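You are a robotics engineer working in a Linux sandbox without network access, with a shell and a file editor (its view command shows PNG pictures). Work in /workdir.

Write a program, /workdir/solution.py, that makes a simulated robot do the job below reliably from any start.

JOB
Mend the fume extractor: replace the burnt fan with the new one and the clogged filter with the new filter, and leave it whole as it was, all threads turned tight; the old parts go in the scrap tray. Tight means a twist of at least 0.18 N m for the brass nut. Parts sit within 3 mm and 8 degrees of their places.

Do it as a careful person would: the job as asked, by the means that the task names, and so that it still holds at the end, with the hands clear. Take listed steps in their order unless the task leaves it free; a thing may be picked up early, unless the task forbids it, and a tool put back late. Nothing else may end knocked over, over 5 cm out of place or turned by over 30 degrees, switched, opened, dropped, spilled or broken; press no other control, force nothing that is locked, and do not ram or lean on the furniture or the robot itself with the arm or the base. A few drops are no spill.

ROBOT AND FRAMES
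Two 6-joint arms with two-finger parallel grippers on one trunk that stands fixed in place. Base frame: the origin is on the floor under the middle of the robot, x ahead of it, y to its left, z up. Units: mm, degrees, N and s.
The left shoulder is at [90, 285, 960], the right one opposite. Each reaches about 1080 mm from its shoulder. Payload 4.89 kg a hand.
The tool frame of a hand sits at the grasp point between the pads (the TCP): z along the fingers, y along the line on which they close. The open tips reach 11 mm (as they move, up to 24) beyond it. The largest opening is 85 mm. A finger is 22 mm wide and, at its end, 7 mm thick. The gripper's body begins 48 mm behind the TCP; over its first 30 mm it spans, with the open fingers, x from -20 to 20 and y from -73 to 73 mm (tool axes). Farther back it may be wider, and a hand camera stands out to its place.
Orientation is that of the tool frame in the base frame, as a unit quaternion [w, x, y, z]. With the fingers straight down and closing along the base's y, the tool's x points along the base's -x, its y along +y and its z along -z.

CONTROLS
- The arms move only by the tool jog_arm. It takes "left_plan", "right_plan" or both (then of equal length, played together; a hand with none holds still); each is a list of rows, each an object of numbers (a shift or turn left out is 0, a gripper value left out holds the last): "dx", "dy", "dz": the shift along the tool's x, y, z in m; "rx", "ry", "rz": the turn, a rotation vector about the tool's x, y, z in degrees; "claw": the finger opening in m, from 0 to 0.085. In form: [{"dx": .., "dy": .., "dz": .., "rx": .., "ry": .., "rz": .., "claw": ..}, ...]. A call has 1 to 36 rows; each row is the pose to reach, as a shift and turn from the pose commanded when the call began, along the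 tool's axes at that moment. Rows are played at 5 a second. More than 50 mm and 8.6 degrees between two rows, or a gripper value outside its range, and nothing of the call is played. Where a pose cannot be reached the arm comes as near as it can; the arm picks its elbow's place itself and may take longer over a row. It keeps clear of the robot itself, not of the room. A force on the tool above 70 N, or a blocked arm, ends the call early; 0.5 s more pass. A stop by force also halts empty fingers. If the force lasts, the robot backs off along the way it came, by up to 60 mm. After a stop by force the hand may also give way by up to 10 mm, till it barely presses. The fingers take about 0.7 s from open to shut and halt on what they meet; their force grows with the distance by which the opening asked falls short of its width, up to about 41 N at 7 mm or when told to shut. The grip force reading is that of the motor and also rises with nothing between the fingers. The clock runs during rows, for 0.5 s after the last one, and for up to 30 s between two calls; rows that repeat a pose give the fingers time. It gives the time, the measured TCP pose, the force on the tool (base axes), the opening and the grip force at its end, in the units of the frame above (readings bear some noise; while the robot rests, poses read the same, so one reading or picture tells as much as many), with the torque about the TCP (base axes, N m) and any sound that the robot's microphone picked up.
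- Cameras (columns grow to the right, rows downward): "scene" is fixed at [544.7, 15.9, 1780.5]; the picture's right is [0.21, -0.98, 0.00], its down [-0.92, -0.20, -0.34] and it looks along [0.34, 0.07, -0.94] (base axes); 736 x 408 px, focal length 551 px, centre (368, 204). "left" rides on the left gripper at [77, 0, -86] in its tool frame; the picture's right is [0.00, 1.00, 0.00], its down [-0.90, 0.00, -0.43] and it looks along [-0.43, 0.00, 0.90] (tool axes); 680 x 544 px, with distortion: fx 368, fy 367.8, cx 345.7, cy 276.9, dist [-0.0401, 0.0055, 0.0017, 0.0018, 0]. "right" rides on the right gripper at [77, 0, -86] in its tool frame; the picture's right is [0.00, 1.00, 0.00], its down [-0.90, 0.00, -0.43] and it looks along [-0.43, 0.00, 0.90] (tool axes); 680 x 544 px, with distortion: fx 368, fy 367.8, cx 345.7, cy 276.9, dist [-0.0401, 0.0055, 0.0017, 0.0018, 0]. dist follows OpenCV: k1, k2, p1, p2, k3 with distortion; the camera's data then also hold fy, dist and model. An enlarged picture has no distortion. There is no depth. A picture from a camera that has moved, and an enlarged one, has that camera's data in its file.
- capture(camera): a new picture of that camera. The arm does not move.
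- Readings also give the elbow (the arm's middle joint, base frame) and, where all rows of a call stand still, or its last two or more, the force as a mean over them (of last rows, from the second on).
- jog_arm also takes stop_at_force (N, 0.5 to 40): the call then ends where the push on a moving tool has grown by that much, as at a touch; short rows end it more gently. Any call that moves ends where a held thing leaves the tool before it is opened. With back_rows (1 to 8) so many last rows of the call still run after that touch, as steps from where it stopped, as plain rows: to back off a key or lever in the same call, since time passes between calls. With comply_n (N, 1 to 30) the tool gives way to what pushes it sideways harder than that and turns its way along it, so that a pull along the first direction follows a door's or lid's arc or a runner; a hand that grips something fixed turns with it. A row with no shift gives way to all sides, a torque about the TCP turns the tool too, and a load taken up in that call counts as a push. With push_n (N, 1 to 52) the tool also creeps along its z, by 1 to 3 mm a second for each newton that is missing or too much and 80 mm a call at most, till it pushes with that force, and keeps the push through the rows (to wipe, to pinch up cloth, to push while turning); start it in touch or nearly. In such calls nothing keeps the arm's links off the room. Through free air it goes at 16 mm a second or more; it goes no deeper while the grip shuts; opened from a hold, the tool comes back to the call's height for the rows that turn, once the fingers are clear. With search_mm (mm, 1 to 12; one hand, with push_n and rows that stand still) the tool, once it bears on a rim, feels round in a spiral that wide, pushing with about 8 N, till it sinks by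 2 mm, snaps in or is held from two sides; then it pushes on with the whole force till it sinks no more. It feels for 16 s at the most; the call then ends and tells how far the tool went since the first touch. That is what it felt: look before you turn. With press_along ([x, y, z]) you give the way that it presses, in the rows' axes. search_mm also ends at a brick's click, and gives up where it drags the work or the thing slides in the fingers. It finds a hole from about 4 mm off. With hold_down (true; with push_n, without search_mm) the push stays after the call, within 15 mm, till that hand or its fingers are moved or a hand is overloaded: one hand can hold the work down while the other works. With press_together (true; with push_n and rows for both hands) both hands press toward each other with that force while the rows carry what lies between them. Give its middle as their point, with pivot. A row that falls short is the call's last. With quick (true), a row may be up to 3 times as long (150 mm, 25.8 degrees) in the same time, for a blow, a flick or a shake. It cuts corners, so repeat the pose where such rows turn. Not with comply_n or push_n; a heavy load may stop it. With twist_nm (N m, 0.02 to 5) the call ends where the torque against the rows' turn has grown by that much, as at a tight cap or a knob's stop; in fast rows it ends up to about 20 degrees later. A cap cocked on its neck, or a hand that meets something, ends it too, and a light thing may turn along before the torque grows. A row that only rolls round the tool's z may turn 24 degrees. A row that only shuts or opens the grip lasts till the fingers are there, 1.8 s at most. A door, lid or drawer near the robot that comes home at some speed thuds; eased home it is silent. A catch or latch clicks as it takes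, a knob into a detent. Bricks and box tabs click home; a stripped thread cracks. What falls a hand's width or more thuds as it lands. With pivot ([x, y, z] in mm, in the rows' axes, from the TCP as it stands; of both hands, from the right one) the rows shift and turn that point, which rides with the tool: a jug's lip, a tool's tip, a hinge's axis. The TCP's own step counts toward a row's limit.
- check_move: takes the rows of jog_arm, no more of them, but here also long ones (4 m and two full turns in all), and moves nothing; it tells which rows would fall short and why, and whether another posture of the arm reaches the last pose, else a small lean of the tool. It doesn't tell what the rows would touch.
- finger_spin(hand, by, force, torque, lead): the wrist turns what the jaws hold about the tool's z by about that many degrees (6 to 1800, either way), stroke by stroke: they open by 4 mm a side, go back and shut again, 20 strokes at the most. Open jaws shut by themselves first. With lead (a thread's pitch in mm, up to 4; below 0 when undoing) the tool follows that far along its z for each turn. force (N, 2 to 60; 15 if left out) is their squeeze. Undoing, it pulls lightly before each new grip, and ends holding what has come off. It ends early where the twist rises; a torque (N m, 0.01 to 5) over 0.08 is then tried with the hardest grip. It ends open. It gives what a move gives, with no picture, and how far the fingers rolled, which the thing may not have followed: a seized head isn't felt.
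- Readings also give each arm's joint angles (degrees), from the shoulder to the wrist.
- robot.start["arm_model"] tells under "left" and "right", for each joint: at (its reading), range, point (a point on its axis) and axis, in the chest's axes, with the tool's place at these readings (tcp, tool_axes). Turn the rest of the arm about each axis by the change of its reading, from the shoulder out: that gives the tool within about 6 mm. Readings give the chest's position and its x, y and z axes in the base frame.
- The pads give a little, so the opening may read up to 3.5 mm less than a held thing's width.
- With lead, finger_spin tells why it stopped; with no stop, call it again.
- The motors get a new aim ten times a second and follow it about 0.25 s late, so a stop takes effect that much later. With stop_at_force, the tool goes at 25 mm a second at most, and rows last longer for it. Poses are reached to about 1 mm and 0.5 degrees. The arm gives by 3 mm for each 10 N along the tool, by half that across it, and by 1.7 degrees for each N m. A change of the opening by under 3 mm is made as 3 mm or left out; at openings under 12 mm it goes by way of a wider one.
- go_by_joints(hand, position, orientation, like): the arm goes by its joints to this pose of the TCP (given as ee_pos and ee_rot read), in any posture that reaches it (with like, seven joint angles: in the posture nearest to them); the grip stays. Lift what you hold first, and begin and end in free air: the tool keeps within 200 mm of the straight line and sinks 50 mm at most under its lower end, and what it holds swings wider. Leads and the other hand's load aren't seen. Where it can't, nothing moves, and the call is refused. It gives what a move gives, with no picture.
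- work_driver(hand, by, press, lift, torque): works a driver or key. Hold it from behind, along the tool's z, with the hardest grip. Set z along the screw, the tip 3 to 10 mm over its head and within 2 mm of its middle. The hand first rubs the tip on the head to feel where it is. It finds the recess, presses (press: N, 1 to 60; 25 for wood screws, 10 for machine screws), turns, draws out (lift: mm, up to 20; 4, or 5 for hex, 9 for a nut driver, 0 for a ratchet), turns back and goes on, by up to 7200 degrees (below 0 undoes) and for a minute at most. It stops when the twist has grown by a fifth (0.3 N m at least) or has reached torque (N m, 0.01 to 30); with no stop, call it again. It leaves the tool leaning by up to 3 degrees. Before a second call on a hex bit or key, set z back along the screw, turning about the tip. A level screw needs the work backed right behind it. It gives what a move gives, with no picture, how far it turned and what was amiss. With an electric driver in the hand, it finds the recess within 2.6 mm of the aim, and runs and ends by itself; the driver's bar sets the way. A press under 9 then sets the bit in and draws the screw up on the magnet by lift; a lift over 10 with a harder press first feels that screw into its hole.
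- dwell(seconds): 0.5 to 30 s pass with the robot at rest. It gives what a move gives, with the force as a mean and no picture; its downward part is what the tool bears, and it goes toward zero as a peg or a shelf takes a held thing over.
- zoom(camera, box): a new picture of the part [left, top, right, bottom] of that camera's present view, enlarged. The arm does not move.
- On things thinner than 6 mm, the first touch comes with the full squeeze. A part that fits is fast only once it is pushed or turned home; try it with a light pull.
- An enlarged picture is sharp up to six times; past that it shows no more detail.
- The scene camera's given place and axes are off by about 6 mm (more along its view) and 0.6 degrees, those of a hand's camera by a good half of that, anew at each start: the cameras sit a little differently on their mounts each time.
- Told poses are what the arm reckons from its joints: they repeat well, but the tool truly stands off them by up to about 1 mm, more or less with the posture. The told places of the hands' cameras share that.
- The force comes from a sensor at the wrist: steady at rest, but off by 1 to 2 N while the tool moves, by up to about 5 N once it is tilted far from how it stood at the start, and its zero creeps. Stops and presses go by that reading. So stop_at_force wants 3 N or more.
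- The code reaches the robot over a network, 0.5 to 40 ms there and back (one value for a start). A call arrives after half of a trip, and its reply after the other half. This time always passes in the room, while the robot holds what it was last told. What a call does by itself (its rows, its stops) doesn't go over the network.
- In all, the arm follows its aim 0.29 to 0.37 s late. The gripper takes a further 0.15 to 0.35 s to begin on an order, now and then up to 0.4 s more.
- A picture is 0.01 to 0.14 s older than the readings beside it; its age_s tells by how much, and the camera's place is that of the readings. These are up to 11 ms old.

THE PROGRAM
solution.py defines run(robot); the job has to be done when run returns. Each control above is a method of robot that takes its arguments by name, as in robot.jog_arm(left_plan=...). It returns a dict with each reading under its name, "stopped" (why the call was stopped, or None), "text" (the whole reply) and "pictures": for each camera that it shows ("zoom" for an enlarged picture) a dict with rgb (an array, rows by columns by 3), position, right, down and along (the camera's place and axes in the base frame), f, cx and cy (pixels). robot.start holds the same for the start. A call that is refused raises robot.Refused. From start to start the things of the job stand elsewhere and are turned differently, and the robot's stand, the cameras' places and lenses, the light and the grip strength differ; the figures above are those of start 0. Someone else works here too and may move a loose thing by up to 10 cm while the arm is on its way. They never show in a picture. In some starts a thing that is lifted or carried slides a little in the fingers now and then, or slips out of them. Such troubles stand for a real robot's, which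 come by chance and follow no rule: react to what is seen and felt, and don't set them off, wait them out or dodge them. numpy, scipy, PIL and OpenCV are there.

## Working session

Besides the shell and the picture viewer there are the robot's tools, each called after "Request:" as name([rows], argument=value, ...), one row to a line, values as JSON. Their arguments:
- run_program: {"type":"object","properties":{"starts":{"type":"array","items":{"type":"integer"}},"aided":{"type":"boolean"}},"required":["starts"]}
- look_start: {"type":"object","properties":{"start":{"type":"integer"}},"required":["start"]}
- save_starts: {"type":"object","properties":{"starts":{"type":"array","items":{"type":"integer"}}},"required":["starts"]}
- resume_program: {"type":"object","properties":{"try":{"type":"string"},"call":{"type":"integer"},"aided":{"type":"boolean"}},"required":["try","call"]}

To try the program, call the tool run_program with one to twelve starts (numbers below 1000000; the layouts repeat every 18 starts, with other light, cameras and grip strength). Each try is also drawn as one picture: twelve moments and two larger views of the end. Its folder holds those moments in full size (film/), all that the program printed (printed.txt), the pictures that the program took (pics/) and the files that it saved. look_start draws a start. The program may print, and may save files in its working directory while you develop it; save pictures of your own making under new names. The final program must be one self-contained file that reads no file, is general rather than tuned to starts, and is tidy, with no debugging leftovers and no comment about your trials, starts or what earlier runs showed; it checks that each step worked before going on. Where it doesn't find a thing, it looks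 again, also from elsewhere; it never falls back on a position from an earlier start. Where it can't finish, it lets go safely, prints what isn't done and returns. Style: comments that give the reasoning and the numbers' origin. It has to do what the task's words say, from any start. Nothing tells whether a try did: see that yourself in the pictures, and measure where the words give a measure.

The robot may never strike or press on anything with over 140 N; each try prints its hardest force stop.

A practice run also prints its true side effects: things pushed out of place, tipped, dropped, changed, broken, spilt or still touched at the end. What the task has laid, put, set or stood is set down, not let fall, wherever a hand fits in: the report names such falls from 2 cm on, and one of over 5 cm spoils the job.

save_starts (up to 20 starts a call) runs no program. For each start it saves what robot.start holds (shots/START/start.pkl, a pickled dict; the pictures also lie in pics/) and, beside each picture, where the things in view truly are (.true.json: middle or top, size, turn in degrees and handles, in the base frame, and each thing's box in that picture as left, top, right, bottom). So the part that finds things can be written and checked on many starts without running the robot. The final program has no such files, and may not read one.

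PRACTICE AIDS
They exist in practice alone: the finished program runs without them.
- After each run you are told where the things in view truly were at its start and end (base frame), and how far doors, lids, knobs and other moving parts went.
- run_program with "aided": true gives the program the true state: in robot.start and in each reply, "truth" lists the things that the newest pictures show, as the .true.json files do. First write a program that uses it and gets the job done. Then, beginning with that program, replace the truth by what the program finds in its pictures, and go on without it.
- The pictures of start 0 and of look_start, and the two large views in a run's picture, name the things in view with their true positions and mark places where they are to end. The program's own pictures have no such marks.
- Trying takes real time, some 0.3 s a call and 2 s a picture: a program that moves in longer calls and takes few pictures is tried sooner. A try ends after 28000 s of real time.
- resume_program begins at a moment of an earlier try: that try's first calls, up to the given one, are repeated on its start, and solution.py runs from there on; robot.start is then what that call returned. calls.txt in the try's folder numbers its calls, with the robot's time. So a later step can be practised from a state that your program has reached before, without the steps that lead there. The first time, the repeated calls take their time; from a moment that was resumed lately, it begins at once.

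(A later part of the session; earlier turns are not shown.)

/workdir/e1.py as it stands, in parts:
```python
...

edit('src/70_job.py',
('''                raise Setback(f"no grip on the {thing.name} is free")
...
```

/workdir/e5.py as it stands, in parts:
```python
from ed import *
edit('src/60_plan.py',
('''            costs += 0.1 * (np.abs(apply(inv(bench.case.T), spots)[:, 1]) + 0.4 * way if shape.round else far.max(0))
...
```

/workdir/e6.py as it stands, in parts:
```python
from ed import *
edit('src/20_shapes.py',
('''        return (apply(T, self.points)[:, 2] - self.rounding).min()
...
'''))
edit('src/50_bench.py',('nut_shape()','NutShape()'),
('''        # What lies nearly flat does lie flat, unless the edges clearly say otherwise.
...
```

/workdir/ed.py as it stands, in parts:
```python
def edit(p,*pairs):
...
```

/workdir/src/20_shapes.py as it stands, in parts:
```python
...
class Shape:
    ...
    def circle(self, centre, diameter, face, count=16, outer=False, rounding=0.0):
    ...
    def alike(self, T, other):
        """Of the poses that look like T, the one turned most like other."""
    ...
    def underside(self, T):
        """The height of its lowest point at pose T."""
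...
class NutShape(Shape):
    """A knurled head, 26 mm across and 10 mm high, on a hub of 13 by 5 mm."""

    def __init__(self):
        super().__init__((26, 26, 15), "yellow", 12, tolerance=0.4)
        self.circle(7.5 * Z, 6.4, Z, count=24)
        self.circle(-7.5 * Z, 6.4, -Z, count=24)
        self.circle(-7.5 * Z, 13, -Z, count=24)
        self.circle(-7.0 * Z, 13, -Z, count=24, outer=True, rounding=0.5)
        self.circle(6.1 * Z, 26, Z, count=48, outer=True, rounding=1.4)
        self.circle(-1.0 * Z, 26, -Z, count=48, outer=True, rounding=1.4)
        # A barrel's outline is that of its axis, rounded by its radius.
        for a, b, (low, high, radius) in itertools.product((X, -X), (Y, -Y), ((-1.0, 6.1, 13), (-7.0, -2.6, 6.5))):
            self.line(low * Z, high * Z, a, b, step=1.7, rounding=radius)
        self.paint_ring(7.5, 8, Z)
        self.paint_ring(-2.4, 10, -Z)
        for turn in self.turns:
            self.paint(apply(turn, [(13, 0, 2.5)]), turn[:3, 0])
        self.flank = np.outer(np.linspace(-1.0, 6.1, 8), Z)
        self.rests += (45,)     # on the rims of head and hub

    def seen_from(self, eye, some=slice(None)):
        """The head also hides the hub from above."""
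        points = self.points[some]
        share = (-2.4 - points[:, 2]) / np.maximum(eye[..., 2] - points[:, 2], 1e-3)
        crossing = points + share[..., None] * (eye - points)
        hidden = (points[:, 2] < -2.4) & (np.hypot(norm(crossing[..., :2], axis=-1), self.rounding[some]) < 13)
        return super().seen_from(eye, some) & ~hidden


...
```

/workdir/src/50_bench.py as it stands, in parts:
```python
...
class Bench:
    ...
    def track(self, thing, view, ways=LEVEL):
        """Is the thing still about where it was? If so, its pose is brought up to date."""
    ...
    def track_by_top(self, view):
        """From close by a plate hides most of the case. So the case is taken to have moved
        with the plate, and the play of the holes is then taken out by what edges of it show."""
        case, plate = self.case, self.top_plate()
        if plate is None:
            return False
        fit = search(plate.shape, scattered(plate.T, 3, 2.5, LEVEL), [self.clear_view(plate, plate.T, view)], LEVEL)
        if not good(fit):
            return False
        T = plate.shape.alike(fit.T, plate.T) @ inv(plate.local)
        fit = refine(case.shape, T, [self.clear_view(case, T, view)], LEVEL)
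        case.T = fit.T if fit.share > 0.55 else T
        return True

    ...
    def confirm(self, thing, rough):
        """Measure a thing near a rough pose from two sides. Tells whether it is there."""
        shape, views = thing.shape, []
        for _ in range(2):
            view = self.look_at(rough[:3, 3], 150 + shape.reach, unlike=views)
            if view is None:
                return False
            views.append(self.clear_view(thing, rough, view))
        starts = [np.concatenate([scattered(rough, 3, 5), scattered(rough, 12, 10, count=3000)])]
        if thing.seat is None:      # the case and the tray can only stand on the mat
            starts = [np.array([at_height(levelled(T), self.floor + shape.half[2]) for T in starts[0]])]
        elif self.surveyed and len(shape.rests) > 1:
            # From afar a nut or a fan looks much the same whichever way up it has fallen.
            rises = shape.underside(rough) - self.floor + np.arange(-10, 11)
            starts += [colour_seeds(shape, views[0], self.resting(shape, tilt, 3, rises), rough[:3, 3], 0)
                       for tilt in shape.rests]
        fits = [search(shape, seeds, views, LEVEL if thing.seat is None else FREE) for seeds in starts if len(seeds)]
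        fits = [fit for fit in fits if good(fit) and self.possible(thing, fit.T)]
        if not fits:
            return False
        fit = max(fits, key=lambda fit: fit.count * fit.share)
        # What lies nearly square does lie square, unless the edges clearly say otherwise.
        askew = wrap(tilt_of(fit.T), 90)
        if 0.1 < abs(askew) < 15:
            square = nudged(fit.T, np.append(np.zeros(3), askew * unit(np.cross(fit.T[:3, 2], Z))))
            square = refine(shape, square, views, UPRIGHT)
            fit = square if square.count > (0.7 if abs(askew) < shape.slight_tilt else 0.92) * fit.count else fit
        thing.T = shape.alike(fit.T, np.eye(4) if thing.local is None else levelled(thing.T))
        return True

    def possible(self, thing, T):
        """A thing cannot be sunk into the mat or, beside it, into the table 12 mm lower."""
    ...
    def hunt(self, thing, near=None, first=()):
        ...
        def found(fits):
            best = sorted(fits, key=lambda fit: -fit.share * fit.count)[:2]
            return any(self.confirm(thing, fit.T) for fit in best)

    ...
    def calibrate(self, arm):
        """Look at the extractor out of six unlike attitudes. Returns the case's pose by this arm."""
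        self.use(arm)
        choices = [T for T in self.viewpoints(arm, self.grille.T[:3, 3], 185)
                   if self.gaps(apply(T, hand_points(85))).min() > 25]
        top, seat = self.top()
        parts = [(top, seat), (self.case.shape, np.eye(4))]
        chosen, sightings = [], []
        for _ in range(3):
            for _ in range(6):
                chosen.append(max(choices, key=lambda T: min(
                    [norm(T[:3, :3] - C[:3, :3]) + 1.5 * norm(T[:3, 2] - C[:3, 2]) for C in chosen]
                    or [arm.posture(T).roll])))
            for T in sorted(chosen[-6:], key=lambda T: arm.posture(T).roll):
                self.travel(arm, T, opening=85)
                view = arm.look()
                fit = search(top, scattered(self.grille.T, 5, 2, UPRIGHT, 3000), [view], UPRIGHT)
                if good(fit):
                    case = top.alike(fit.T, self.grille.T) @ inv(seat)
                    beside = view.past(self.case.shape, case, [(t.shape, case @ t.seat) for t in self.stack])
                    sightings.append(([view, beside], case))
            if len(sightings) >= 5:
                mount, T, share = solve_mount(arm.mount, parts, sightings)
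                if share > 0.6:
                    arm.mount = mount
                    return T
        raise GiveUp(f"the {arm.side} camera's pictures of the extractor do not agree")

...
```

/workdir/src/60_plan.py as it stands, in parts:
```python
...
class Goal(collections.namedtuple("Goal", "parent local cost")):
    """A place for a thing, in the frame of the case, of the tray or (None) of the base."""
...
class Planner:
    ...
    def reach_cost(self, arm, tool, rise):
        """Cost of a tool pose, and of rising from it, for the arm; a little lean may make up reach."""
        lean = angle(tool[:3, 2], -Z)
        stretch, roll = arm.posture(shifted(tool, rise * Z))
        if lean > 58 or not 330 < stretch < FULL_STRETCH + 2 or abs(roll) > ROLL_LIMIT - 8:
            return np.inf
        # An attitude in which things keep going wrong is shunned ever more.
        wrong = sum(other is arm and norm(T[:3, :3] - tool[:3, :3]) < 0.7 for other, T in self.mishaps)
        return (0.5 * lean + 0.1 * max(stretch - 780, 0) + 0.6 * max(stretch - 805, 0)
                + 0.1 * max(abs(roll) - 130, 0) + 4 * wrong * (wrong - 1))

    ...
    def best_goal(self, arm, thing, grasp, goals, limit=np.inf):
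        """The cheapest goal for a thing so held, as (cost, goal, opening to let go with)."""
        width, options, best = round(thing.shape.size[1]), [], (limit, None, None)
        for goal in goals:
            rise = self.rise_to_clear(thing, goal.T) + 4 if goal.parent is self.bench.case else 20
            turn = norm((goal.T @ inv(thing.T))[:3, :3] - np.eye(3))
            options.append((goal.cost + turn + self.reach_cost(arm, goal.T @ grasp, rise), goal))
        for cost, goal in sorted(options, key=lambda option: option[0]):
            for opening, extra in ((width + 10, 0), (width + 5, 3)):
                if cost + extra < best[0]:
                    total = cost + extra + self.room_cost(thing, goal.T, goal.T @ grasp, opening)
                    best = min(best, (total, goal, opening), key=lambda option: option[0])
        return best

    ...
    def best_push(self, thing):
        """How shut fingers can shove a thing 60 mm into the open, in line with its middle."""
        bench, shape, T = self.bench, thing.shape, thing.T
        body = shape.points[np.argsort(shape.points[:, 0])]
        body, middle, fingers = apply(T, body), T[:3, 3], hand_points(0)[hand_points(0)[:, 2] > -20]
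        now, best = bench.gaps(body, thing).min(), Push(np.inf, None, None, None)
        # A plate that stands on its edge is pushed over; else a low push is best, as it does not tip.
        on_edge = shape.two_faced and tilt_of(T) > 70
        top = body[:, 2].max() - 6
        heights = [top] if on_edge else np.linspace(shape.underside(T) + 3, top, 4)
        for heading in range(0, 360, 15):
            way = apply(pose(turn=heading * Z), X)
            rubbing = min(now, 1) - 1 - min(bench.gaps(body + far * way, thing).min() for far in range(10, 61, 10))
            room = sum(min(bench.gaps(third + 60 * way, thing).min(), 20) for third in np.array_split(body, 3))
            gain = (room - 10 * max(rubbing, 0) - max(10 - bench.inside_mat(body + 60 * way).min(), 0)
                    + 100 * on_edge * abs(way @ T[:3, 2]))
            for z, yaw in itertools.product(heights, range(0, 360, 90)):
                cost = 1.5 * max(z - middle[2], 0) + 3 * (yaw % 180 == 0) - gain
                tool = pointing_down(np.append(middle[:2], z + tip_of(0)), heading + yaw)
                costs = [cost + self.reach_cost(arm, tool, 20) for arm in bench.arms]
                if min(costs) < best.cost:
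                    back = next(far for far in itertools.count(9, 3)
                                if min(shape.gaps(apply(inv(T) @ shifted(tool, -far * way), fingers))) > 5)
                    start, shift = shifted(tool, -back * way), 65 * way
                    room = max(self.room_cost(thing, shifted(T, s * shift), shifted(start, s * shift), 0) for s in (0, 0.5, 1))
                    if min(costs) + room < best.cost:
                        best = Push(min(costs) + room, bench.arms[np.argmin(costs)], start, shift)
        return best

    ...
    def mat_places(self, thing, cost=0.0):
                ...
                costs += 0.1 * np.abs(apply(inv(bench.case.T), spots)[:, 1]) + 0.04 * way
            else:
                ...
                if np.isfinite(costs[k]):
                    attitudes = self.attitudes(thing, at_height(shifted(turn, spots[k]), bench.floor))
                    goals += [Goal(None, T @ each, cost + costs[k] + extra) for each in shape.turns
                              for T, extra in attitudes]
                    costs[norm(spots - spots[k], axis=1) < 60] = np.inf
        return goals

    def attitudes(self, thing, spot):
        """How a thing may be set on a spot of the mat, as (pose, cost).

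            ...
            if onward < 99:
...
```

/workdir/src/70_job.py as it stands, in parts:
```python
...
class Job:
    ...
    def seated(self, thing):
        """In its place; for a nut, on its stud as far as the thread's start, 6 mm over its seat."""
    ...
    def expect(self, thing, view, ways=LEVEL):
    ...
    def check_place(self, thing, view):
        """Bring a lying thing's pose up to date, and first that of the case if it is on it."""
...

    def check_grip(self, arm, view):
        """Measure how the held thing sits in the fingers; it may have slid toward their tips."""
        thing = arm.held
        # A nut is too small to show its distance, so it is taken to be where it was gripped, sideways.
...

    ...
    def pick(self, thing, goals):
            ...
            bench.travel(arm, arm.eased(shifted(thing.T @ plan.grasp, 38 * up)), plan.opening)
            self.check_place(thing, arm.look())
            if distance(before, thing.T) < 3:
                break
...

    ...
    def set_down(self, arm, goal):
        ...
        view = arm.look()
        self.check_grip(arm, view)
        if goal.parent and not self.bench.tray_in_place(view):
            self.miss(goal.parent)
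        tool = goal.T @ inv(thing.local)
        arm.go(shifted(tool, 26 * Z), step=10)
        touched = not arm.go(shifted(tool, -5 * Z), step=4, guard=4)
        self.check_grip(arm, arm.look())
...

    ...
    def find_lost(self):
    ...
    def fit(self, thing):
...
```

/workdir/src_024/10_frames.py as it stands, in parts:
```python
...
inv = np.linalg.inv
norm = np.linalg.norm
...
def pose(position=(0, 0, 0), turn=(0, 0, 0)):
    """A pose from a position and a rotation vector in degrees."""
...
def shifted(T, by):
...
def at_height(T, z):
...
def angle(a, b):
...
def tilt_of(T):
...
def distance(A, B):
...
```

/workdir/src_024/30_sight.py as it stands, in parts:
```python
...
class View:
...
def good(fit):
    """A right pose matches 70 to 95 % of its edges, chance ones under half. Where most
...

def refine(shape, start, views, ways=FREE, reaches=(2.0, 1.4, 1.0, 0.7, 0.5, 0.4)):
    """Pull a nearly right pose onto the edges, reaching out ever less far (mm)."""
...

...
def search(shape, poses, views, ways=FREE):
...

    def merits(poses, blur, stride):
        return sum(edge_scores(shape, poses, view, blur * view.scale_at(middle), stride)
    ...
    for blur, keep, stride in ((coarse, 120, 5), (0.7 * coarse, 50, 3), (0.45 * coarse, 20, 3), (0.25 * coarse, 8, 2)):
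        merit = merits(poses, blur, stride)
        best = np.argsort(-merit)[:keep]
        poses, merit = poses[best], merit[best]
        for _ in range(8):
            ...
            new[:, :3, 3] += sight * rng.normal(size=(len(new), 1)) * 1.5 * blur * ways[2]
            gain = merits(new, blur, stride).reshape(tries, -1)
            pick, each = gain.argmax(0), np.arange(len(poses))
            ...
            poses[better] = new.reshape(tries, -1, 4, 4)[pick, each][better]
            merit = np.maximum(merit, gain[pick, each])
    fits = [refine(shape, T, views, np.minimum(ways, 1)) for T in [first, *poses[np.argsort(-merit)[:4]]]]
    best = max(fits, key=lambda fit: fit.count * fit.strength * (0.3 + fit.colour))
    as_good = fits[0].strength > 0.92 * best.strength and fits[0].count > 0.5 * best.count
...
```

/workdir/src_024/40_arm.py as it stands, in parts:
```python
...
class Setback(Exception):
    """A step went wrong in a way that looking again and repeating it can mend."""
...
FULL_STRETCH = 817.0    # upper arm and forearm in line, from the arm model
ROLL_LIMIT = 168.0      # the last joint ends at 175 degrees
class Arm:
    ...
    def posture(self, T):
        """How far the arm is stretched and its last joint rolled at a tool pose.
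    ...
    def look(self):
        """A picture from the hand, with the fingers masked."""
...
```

View /workdir/view/a.png

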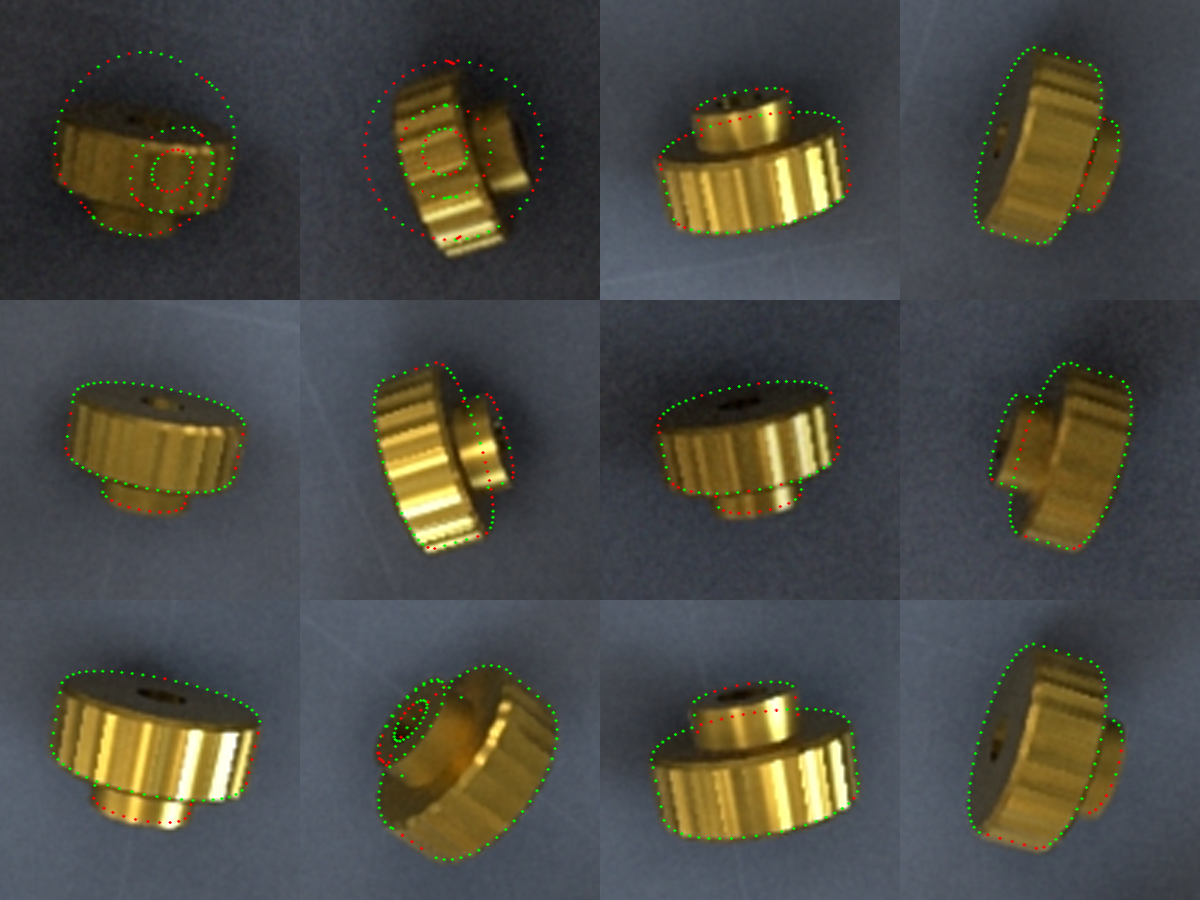

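```bash
cd /workdir && cat > e7.py <<'EOF'
from ed import *
edit('src/20_shapes.py',
('''        self.circle(-7.5 * Z, 6.4, -Z, count=24)
        self.circle(-7.5 * Z, 13, -Z, count=24)
        self.circle(-7.0 * Z, 13, -Z, count=24, outer=True, rounding=0.5)
''','''        self.circle(-8.1 * Z, 6.4, -Z, count=24)
        self.circle(-8.1 * Z, 12.6, -Z, count=24)
        self.circle(-7.6 * Z, 13, -Z, count=24, outer=True, rounding=0.5)
'''),('(-7.0, -2.6, 6.5)','(-7.6, -2.6, 6.5)'),
('on a hub of 13 by 5 mm','on a hub 13 mm across'))
edit('src/30_sight.py',
('''def refine(shape''','''def merit(fit):
    return fit.count * fit.strength * (0.3 + fit.colour)


def refine(shape'''),
('best = max(fits, key=lambda fit: fit.count * fit.strength * (0.3 + fit.colour))','best = max(fits, key=merit)'),
('    def merits(poses','    def scores(poses'),
('        merit = merits(poses, blur, stride)\n        best = np.argsort(-merit)[:keep]\n        poses, merit = poses[best], merit[best]','        score = scores(poses, blur, stride)\n        best = np.argsort(-score)[:keep]\n        poses, score = poses[best], score[best]'),
('gain = merits(new','gain = scores(new'),('> merit\n','> score\n'),('merit = np.maximum(merit,','score = np.maximum(score,'),('np.argsort(-merit)[:4]','np.argsort(-score)[:4]'))
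edit('src/50_bench.py',('max(fits, key=lambda fit: fit.count * fit.share)','max(fits, key=merit)'),
('sorted(fits, key=lambda fit: -fit.share * fit.count)[:2]','sorted(fits, key=merit, reverse=True)[:2]'))
EOF
python e7.py; python t6.py 025_start1010 025_start1009 025_start1021 | cut -c1-110
```

```text
1010 66 [775.6 -69.6 768. ] y5.9 t0.0 s0.81 n129 c0.97 ([776.0, -70.0, 769.0], -96.0, 0) 5.0s
1010 82 [753.5  20.6 773.7] y1.1 t90.0 s0.79 n113 c0.79 ([754.0, 20.0, 775.0], 1.0, 90) 5.0s
1010 98 [753.9  20.5 773.7] y1.3 t90.0 s0.72 n102 c0.82 ([754.0, 20.0, 775.0], 1.0, 90) 5.1s
1010 106 [753.2  20.6 772.9] y0.6 t90.1 s0.75 n107 c0.75 ([754.0, 20.0, 775.0], 1.0, 90) 4.7s
1010 135 [757.  -54.2 772.9] y-0.3 t90.0 s0.77 n109 c0.83 ([757.0, -55.0, 775.0], 180.0, 90) 4.9s
1010 151 [756.6 -54.1 774.5] y-0.3 t89.9 s0.78 n149 c0.97 ([757.0, -55.0, 775.0], 180.0, 90) 5.8s
1010 165 [761.7 -38.9 773.4] y-0.2 t90.0 s0.82 n117 c0.64 ([762.0, -39.0, 775.0], 0.0, 90) 5.4s
1010 181 [761.7 -38.6 772.7] y-0.5 t90.0 s0.77 n110 c0.89 ([762.0, -39.0, 775.0], 0.0, 90) 5.9s
1010 195 [761.5 -39.  773.2] y0.0 t90.0 s0.69 n132 c0.96 ([762.0, -39.0, 775.0], 0.0, 90) 4.8s
1010 225 [750.8 -52.7 773.6] y-0.2 t90.0 s0.81 n134 c0.80 ([751.0, -53.0, 775.0], 0.0, 90) 4.8s
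1010 248 [756.3 -36.3 773.6] y-1.9 t90.0 s0.82 n117 c0.70 ([756.0, -37.0, 775.0], -1.0, 90) 4.7s
1010 264 [756.2 -36.3 774. ] y-1.1 t90.0 s0.82 n115 c0.76 ([756.0, -37.0, 775.0], -1.0, 90) 4.8s
1010 272 [756.2 -36.4 773.3] y-1.1 t90.0 s0.72 n102 c0.71 ([756.0, -37.0, 775.0], -1.0, 90) 4.6s
1010 297 [751.1  27.9 773.3] y-0.8 t90.0 s0.79 n112 c0.81 ([751.0, 27.0, 775.0], 179.0, 90) 4.6s
1010 334 [739.2 182.  768.4] y7.5 t0.0 s0.79 n126 c0.97 ([740.0, 182.0, 769.0], 121.0, 0) 4.5s
1010 398 [718.3 303.6 769.3] y7.7 t0.0 s0.79 n127 c0.97 ([719.0, 303.0, 769.0], 134.0, 0) 4.3s
1009 69 [ 816.2 -170.6  768.4] y13.4 t0.0 s0.79 n127 c0.97 ([816.0, -171.0, 769.0], 8.0, 0) 4.3s
1009 118 [703.8 -77.7 773.8] y0.9 t90.0 s0.77 n110 c0.84 ([704.0, -78.0, 775.0], 1.0, 90) 4.3s
1009 132 [703.2 -77.6 773.2] y-1.9 t90.0 s0.62 n89 c0.96 ([704.0, -78.0, 775.0], 1.0, 90) 4.3s
1009 187 [703.7 -76.6 773.8] y2.6 t82.0 s0.68 n96 c0.99 ([704.0, -78.0, 775.0], 1.0, 90) 4.3s
1009 214 None s0.00 n0 c0.00 ([704.0, -78.0, 775.0], 1.0, 90) 4.4s
1009 258 [702.9 -72.6 773. ] y1.0 t90.0 s0.73 n103 c0.99 ([704.0, -78.0, 775.0], 1.0, 90) 4.4s
1009 281 [705.7 -78.4 773.3] y0.5 t90.0 s0.86 n121 c0.83 ([705.0, -79.0, 775.0], -180.0, 90) 4.3s
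1009 289 [705.5 -78.4 772.7] y0.2 t90.0 s0.85 n121 c0.85 ([705.0, -79.0, 775.0], -180.0, 90) 4.2s
1009 311 [710.1 -33.9 768.4] y-2.2 t0.0 s0.78 n125 c0.97 ([710.0, -34.0, 769.0], -125.0, 0) 4.2s
1009 355 [766.1  66.1 769. ] y-11.6 t0.0 s0.77 n123 c0.98 ([766.0, 66.0, 769.0], -119.0, 0) 4.2s
1009 400 [710.4  91.5 768.9] y-14.1 t0.0 s0.82 n132 c1.00 ([711.0, 91.0, 769.0], -130.0, 0) 4.2s
1009 456 [799.3  78.4 768.8] y-5.8 t0.0 s0.71 n114 c0.98 ([799.0, 78.0, 769.0], -149.0, 0) 4.3s
1009 501 [734.6  96.5 768.7] y13.1 t0.0 s0.71 n113 c0.97 ([735.0, 96.0, 769.0], -151.0, 0) 4.4s
1021 68 [666.8 -20.8 769.1] y-12.5 t0.0 s0.84 n135 c0.99 ([667.0, -21.0, 769.0], -22.0, 0) 4.4s
1021 131 [605.4 -39.7 768.9] y1.4 t0.0 s0.78 n124 c0.99 ([606.0, -40.0, 769.0], -17.0, 0) 4.3s
1021 200 [573.5 -30.9 769.3] y11.5 t0.0 s0.85 n136 c0.98 ([574.0, -31.0, 769.0], -68.0, 0) 4.3s
1021 285 [553.3  71.1 774.6] y0.6 t89.9 s0.81 n114 c0.68 ([553.0, 71.0, 775.0], 0.0, 90) 4.3s
1021 298 [ 560.2 -129.3  773.5] y1.2 t90.0 s0.86 n138 c0.89 ([560.0, -129.0, 775.0], 1.0, 90) 4.4s
1021 305 [588.9 -80.7 772.7] y-31.1 t90.0 s0.71 n102 c1.00 ([587.0, -85.0, 775.0], -30.0, 90) 4.2s
1021 323 [618.1 -34.3 773. ] y-30.9 t90.0 s0.72 n102 c0.61 ([618.0, -34.0, 775.0], -31.0, 90) 4.2s
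1021 339 [617.7 -33.9 774.1] y-31.3 t90.0 s0.76 n144 c0.64 ([618.0, -34.0, 775.0], -31.0, 90) 4.1s
1021 346 [669.6 -38.1 774.2] y-50.6 t90.0 s0.74 n116 c0.97 ([670.0, -38.0, 775.0], -51.0, 90) 4.2s
1021 362 [669.7 -38.1 773.5] y-50.7 t90.0 s0.83 n119 c0.87 ([670.0, -38.0, 775.0], -51.0, 90) 4.2s
1021 375 [723.7 -25.2 774.9] y-87.6 t90.1 s0.82 n156 c0.48 ([724.0, -25.0, 775.0], -79.0, 90) 4.2s
1021 391 [723.5 -25.1 774. ] y-79.2 t90.0 s0.75 n106 c0.65 ([724.0, -25.0, 775.0], -79.0, 90) 4.1s
1021 404 [724.8 -26.6 774.8] y89.1 t90.0 s0.75 n144 c0.67 ([725.0, -27.0, 775.0], -92.0, 90) 4.3s
1021 420 [724.6 -26.5 775.1] y88.2 t90.0 s0.82 n155 c0.55 ([725.0, -27.0, 775.0], -92.0, 90) 4.4s
1021 427 [667.6 -25.2 768.9] y-9.4 t0.0 s0.84 n135 c1.00 ([668.0, -25.0, 769.0], -165.0, 0) 4.5s
1021 494 [578.2  39.  768.7] y-5.7 t0.0 s0.80 n128 c0.99 ([579.0, 39.0, 769.0], -163.0, 0) 4.2s
```

```bash
cd /workdir && cat > e8.py <<'EOF'
from ed import *
edit('src/50_bench.py',
('''        fits = [fit for fit in fits if good(fit) and self.possible(thing, fit.T)]
''','''        if shape.round:     # the same head, with the hub on its other side
            fits += [refine(shape, fit.T @ pose(5.1 * Z, 180 * X), views) for fit in fits if fit.share > 0.5]
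        fits = [fit for fit in fits if good(fit) and self.possible(thing, fit.T)]
'''),
('fit = max(fits, key=merit)','fit = max(fits, key=lambda fit: fit.count * fit.strength)'))

edit('src/60_plan.py',
('''        stretch, roll = arm.posture(shifted(tool, rise * Z))
        if lean > 58 or not 330 < stretch < FULL_STRETCH + 2 or abs(roll) > ROLL_LIMIT - 8:
            return np.inf
''','''        if lean > 58:
            return np.inf
        stretch, roll = arm.posture(shifted(tool, rise * Z))
        if not 330 < stretch < FULL_STRETCH + 2 or abs(roll) > ROLL_LIMIT - 8:
            return np.inf
'''),
('''        return (0.5 * lean + 0.1 * max(stretch - 780, 0) + 0.6 * max(stretch - 805, 0)
''','''        camera_low = max(-tool[2, 0] - 0.5, 0)      # leaning over 30 degrees to its side
        return (0.5 * lean + 60 * camera_low + 0.1 * max(stretch - 780, 0) + 0.6 * max(stretch - 805, 0)
'''),
('''            turn = norm((goal.T @ inv(thing.T))[:3, :3] - np.eye(3))
''','''            turn = norm((goal.T - thing.T)[:3, :3])
'''),
('''        # A plate that stands on its edge is pushed over; else a low push is best, as it does not tip.
        on_edge = shape.two_faced and tilt_of(T) > 70
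''','''        # What stands on edge is pushed over, best onto its underside. Else a low push is best, as it does not tip.
        on_edge = 70 < tilt_of(T) < 110
'''),
('''                    + 100 * on_edge * abs(way @ T[:3, 2]))
''','''                    + on_edge * (300 * abs(way @ T[:3, 2]) - 50 * way @ T[:3, 2]))
'''),
('''                    attitudes = self.attitudes(thing, at_height(shifted(turn, spots[k]), bench.floor))
                    goals += [Goal(None, T @ each, cost + costs[k] + extra) for each in shape.turns
                              for T, extra in attitudes]
''','''                    spot = at_height(shifted(turn, spots[k]), bench.floor)
                    goals += [Goal(None, spot @ T @ each, cost + costs[k])
                              for T in self.attitudes(thing) for each in shape.turns]
'''))
s=open('src/60_plan.py').read(); s=s[:s.index('    def attitudes(')]
s+='''    def attitudes(self, thing):
        """How a thing may be set on a spot: upright, or on its side if it is upside down, since
        one grip turns it a quarter turn at most. There the pads may touch down 3 mm before it."""
        half = thing.shape.half
        if tilt_of(thing.T) < 135:
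            return [pose(half[2] * Z)]
        return [pose((half[1] + 3) * Z, yaw * Z) @ pose(turn=90 * X) for yaw in range(0, 360, 90)]
'''
open('src/60_plan.py','w').write(s)

edit('src/70_job.py',
('''    def check_grip(self, arm, view):
        """Measure how the held thing sits in the fingers; it may have slid toward their tips."""
''','''    def check_from(self, arm, thing):
        """The same with a hand that is at the thing. Leaning far to its camera's side, a hand
        sees too little; then the fingers' opening has to tell."""
        if angle(thing.T[:3, 3] - (arm.T @ arm.mount)[:3, 3], -Z) < 66:
            self.check_place(thing, arm.look())

    def check_grip(self, arm, view):
        """Measure how the held thing sits in the fingers; it may have slid toward their tips.
        Tells whether it shows well enough for that."""
'''),
('''        if not good(fit):
            raise Setback(f"the {thing.name} does not show in the fingers")
        thing.local = thing.shape.alike(fit.T, thing.local)
''','''        if good(fit):
            thing.local = thing.shape.alike(fit.T, thing.local)
        return good(fit)
'''),
('''            self.check_place(thing, arm.look())
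            if distance(before, thing.T) < 3:''','''            self.check_from(arm, thing)
            if distance(before, thing.T) < 3:'''),
('''            self.check_place(thing, arm.look())
            if distance(arm.T, thing.T @ grasp) < 1.0:''','''            self.check_from(arm, thing)
            if distance(arm.T, thing.T @ grasp) < 1.0:'''),
('''        view = arm.look()
        if goal.parent is self.bench.case and thing not in self.bench.nuts:
            self.expect(self.bench.case, view)
        self.check_place(thing, view)
''','''        if angle(arm.T[:3, 2], -Z) < 30:
            self.check_place(thing, arm.look())
        else:
            thing.lost = True
            self.find_lost()
'''),
('shifted(tool, -5 * Z), step=4','shifted(tool, -9 * Z), step=4'),
('''            self.check_grip(arm, view)
            self.expect(bench.case, view)
''','''            if not self.check_grip(arm, view):
                raise Setback(f"the {thing.name} does not show in the fingers")
            self.expect(bench.case, view)
'''),
('''                self.check_grip(arm, view)
                bench.track(bench.case, view)
                if self.seated(thing):
''','''                measured = self.check_grip(arm, view)
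                bench.track(bench.case, view)
                if measured and self.seated(thing):
'''))
EOF
python e8.py; python t6.py 025_start1009 025_start1021 | cut -c1-110 | grep -v t0.0;  python off.py | cut -c1-190 | grep -E 't180|t90|t45|^\(' | head -18
```

```text
1009 118 [703.8 -77.7 773.8] y0.9 t90.0 s0.77 n110 c0.84 ([704.0, -78.0, 775.0], 1.0, 90) 4.3s
1009 132 [703.2 -77.6 773.2] y-1.9 t90.0 s0.62 n89 c0.96 ([704.0, -78.0, 775.0], 1.0, 90) 4.3s
1009 187 [703.7 -76.6 773.8] y2.6 t82.0 s0.68 n96 c0.99 ([704.0, -78.0, 775.0], 1.0, 90) 4.5s
1009 214 None s0.00 n0 c0.00 ([704.0, -78.0, 775.0], 1.0, 90) 4.4s
1009 258 [702.9 -72.6 773. ] y1.0 t90.0 s0.73 n103 c0.99 ([704.0, -78.0, 775.0], 1.0, 90) 4.4s
1009 281 [705.7 -78.4 773.3] y0.5 t90.0 s0.86 n121 c0.83 ([705.0, -79.0, 775.0], -180.0, 90) 4.3s
1009 289 [705.5 -78.4 772.7] y0.2 t90.0 s0.85 n121 c0.85 ([705.0, -79.0, 775.0], -180.0, 90) 4.5s
1021 285 [553.3  71.1 774.6] y0.6 t89.9 s0.81 n114 c0.68 ([553.0, 71.0, 775.0], 0.0, 90) 4.5s
1021 298 [ 560.2 -129.3  773.5] y1.2 t90.0 s0.86 n138 c0.89 ([560.0, -129.0, 775.0], 1.0, 90) 4.6s
1021 305 [586.3 -85.1 772.9] y-31.0 t90.0 s0.78 n107 c1.00 ([587.0, -85.0, 775.0], -30.0, 90) 4.5s
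1021 323 [618.1 -34.3 773. ] y-30.9 t90.0 s0.72 n102 c0.61 ([618.0, -34.0, 775.0], -31.0, 90) 4.6s
1021 339 [617.7 -33.9 774.1] y-31.3 t90.0 s0.76 n144 c0.64 ([618.0, -34.0, 775.0], -31.0, 90) 4.7s
1021 346 [669.6 -38.1 774.2] y-50.6 t90.0 s0.74 n116 c0.97 ([670.0, -38.0, 775.0], -51.0, 90) 4.6s
1021 362 [669.7 -38.1 773.5] y-50.7 t90.0 s0.83 n119 c0.87 ([670.0, -38.0, 775.0], -51.0, 90) 4.5s
1021 375 [723.7 -25.2 774.9] y-87.6 t90.1 s0.82 n156 c0.48 ([724.0, -25.0, 775.0], -79.0, 90) 4.5s
1021 391 [723.5 -25.1 774. ] y-79.2 t90.0 s0.75 n106 c0.65 ([724.0, -25.0, 775.0], -79.0, 90) 4.7s
1021 404 [724.8 -26.6 774.8] y89.1 t90.0 s0.75 n144 c0.67 ([725.0, -27.0, 775.0], -92.0, 90) 5.1s
1021 420 [724.6 -26.5 775.1] y88.2 t90.0 s0.82 n155 c0.55 ([725.0, -27.0, 775.0], -92.0, 90) 5.1s
(817, -50)
first nut [717.  -30.  769.5] y30.0 t180.0 cost 77 left 38 lean 45 tip [ 6.4 -3.7 -2.5] -> [712.  40. 778.] y-0.0 t90.0 lean 45 7.8s
first nut [717. -30. 775.] y30.0 t90.0 no grip 2.7s; push -399 left [732.  -56.  804.8] y-150.0 t180.0 [-32.5  56.3   0. ] 0.2s
first nut [717.  -30.  772.3] y30.0 t45.0 cost 68 left 38 lean 10 tip [-0.  -4.5  5.4] -> [712.   40.  769.5] y-30.0 t0.0 lean 55 8.0s
new fan [ 717. -170.  772.] y30.0 t180.0 cost 61 right 62 lean 35 tip [ 0.  -1.   1.5] -> [ 712. -185.  790.] y180.0 t90.0 lean 55 8.3s
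new fan [ 717. -170.  787.] y30.0 t90.0 cost 61 right 62 lean 55 tip [-0.  -1.8 -2.6] -> [ 712. -185.  772.] y180.0 t0.0 lean 35 3.9s
grille [750.  -40.  785.1] y-90.0 t47.0 no grip 0.0s; push -17 left [ 750.  -118.   800.9] y180.0 t180.0 [ 0. 65.  0.] 2.5s
grille [738. -40. 767.] y-90.0 t0.0 no grip 1.7s; push -26 left [ 738.  -118.   789.2] y180.0 t180.0 [ 0. 65.  0.] 2.4s
grille [709. -40. 790.] y-90.0 t90.0 no grip 0.0s; push -282 right [680.4 -56.5 834.2] y-60.0 t180.0 [56.3 32.5  0. ] 0.1s
(867, 50)
first nut [767.   70.  769.5] y30.0 t180.0 cost 78 right 38 lean 45 tip [ 0.   7.4 -2.5] -> [762. -10. 778.] y-0.0 t90.0 lean 45 7.1s
first nut [767.  70. 775.] y30.0 t90.0 no grip 2.8s; push -399 left [782.   44.  804.8] y-150.0 t180.0 [-32.5  56.3   0. ] 0.2s
first nut [767.   70.  772.3] y30.0 t45.0 cost 68 left 38 lean 10 tip [-0.  -4.5  5.4] -> [747.  125.  769.5] y-30.0 t0.0 lean 55 7.4s
new fan [767. -70. 772.] y30.0 t180.0 cost 60 right 62 lean 35 tip [ 0.  -1.   1.5] -> [762. -85. 790.] y180.0 t90.0 lean 55 7.9s
new fan [767. -70. 787.] y30.0 t90.0 cost 59 right 62 lean 55 tip [ 0.  -1.8 -2.6] -> [762. -85. 772.] y180.0 t0.0 lean 35 4.0s
grille [800.   60.  785.1] y-90.0 t47.0 no grip 0.0s; push -17 left [800.  -18.  800.9] y180.0 t180.0 [ 0. 65.  0.] 2.5s
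grille [788.  60. 767.] y-90.0 t0.0 no grip 1.6s; push -26 left [788.  -18.  789.2] y180.0 t180.0 [ 0. 65.  0.] 2.4s
grille [759.  60. 790.] y-90.0 t90.0 no grip 0.0s; push -282 right [730.4  43.5 834.2] y-60.0 t180.0 [56.3 32.5  0. ] 0.1s
```

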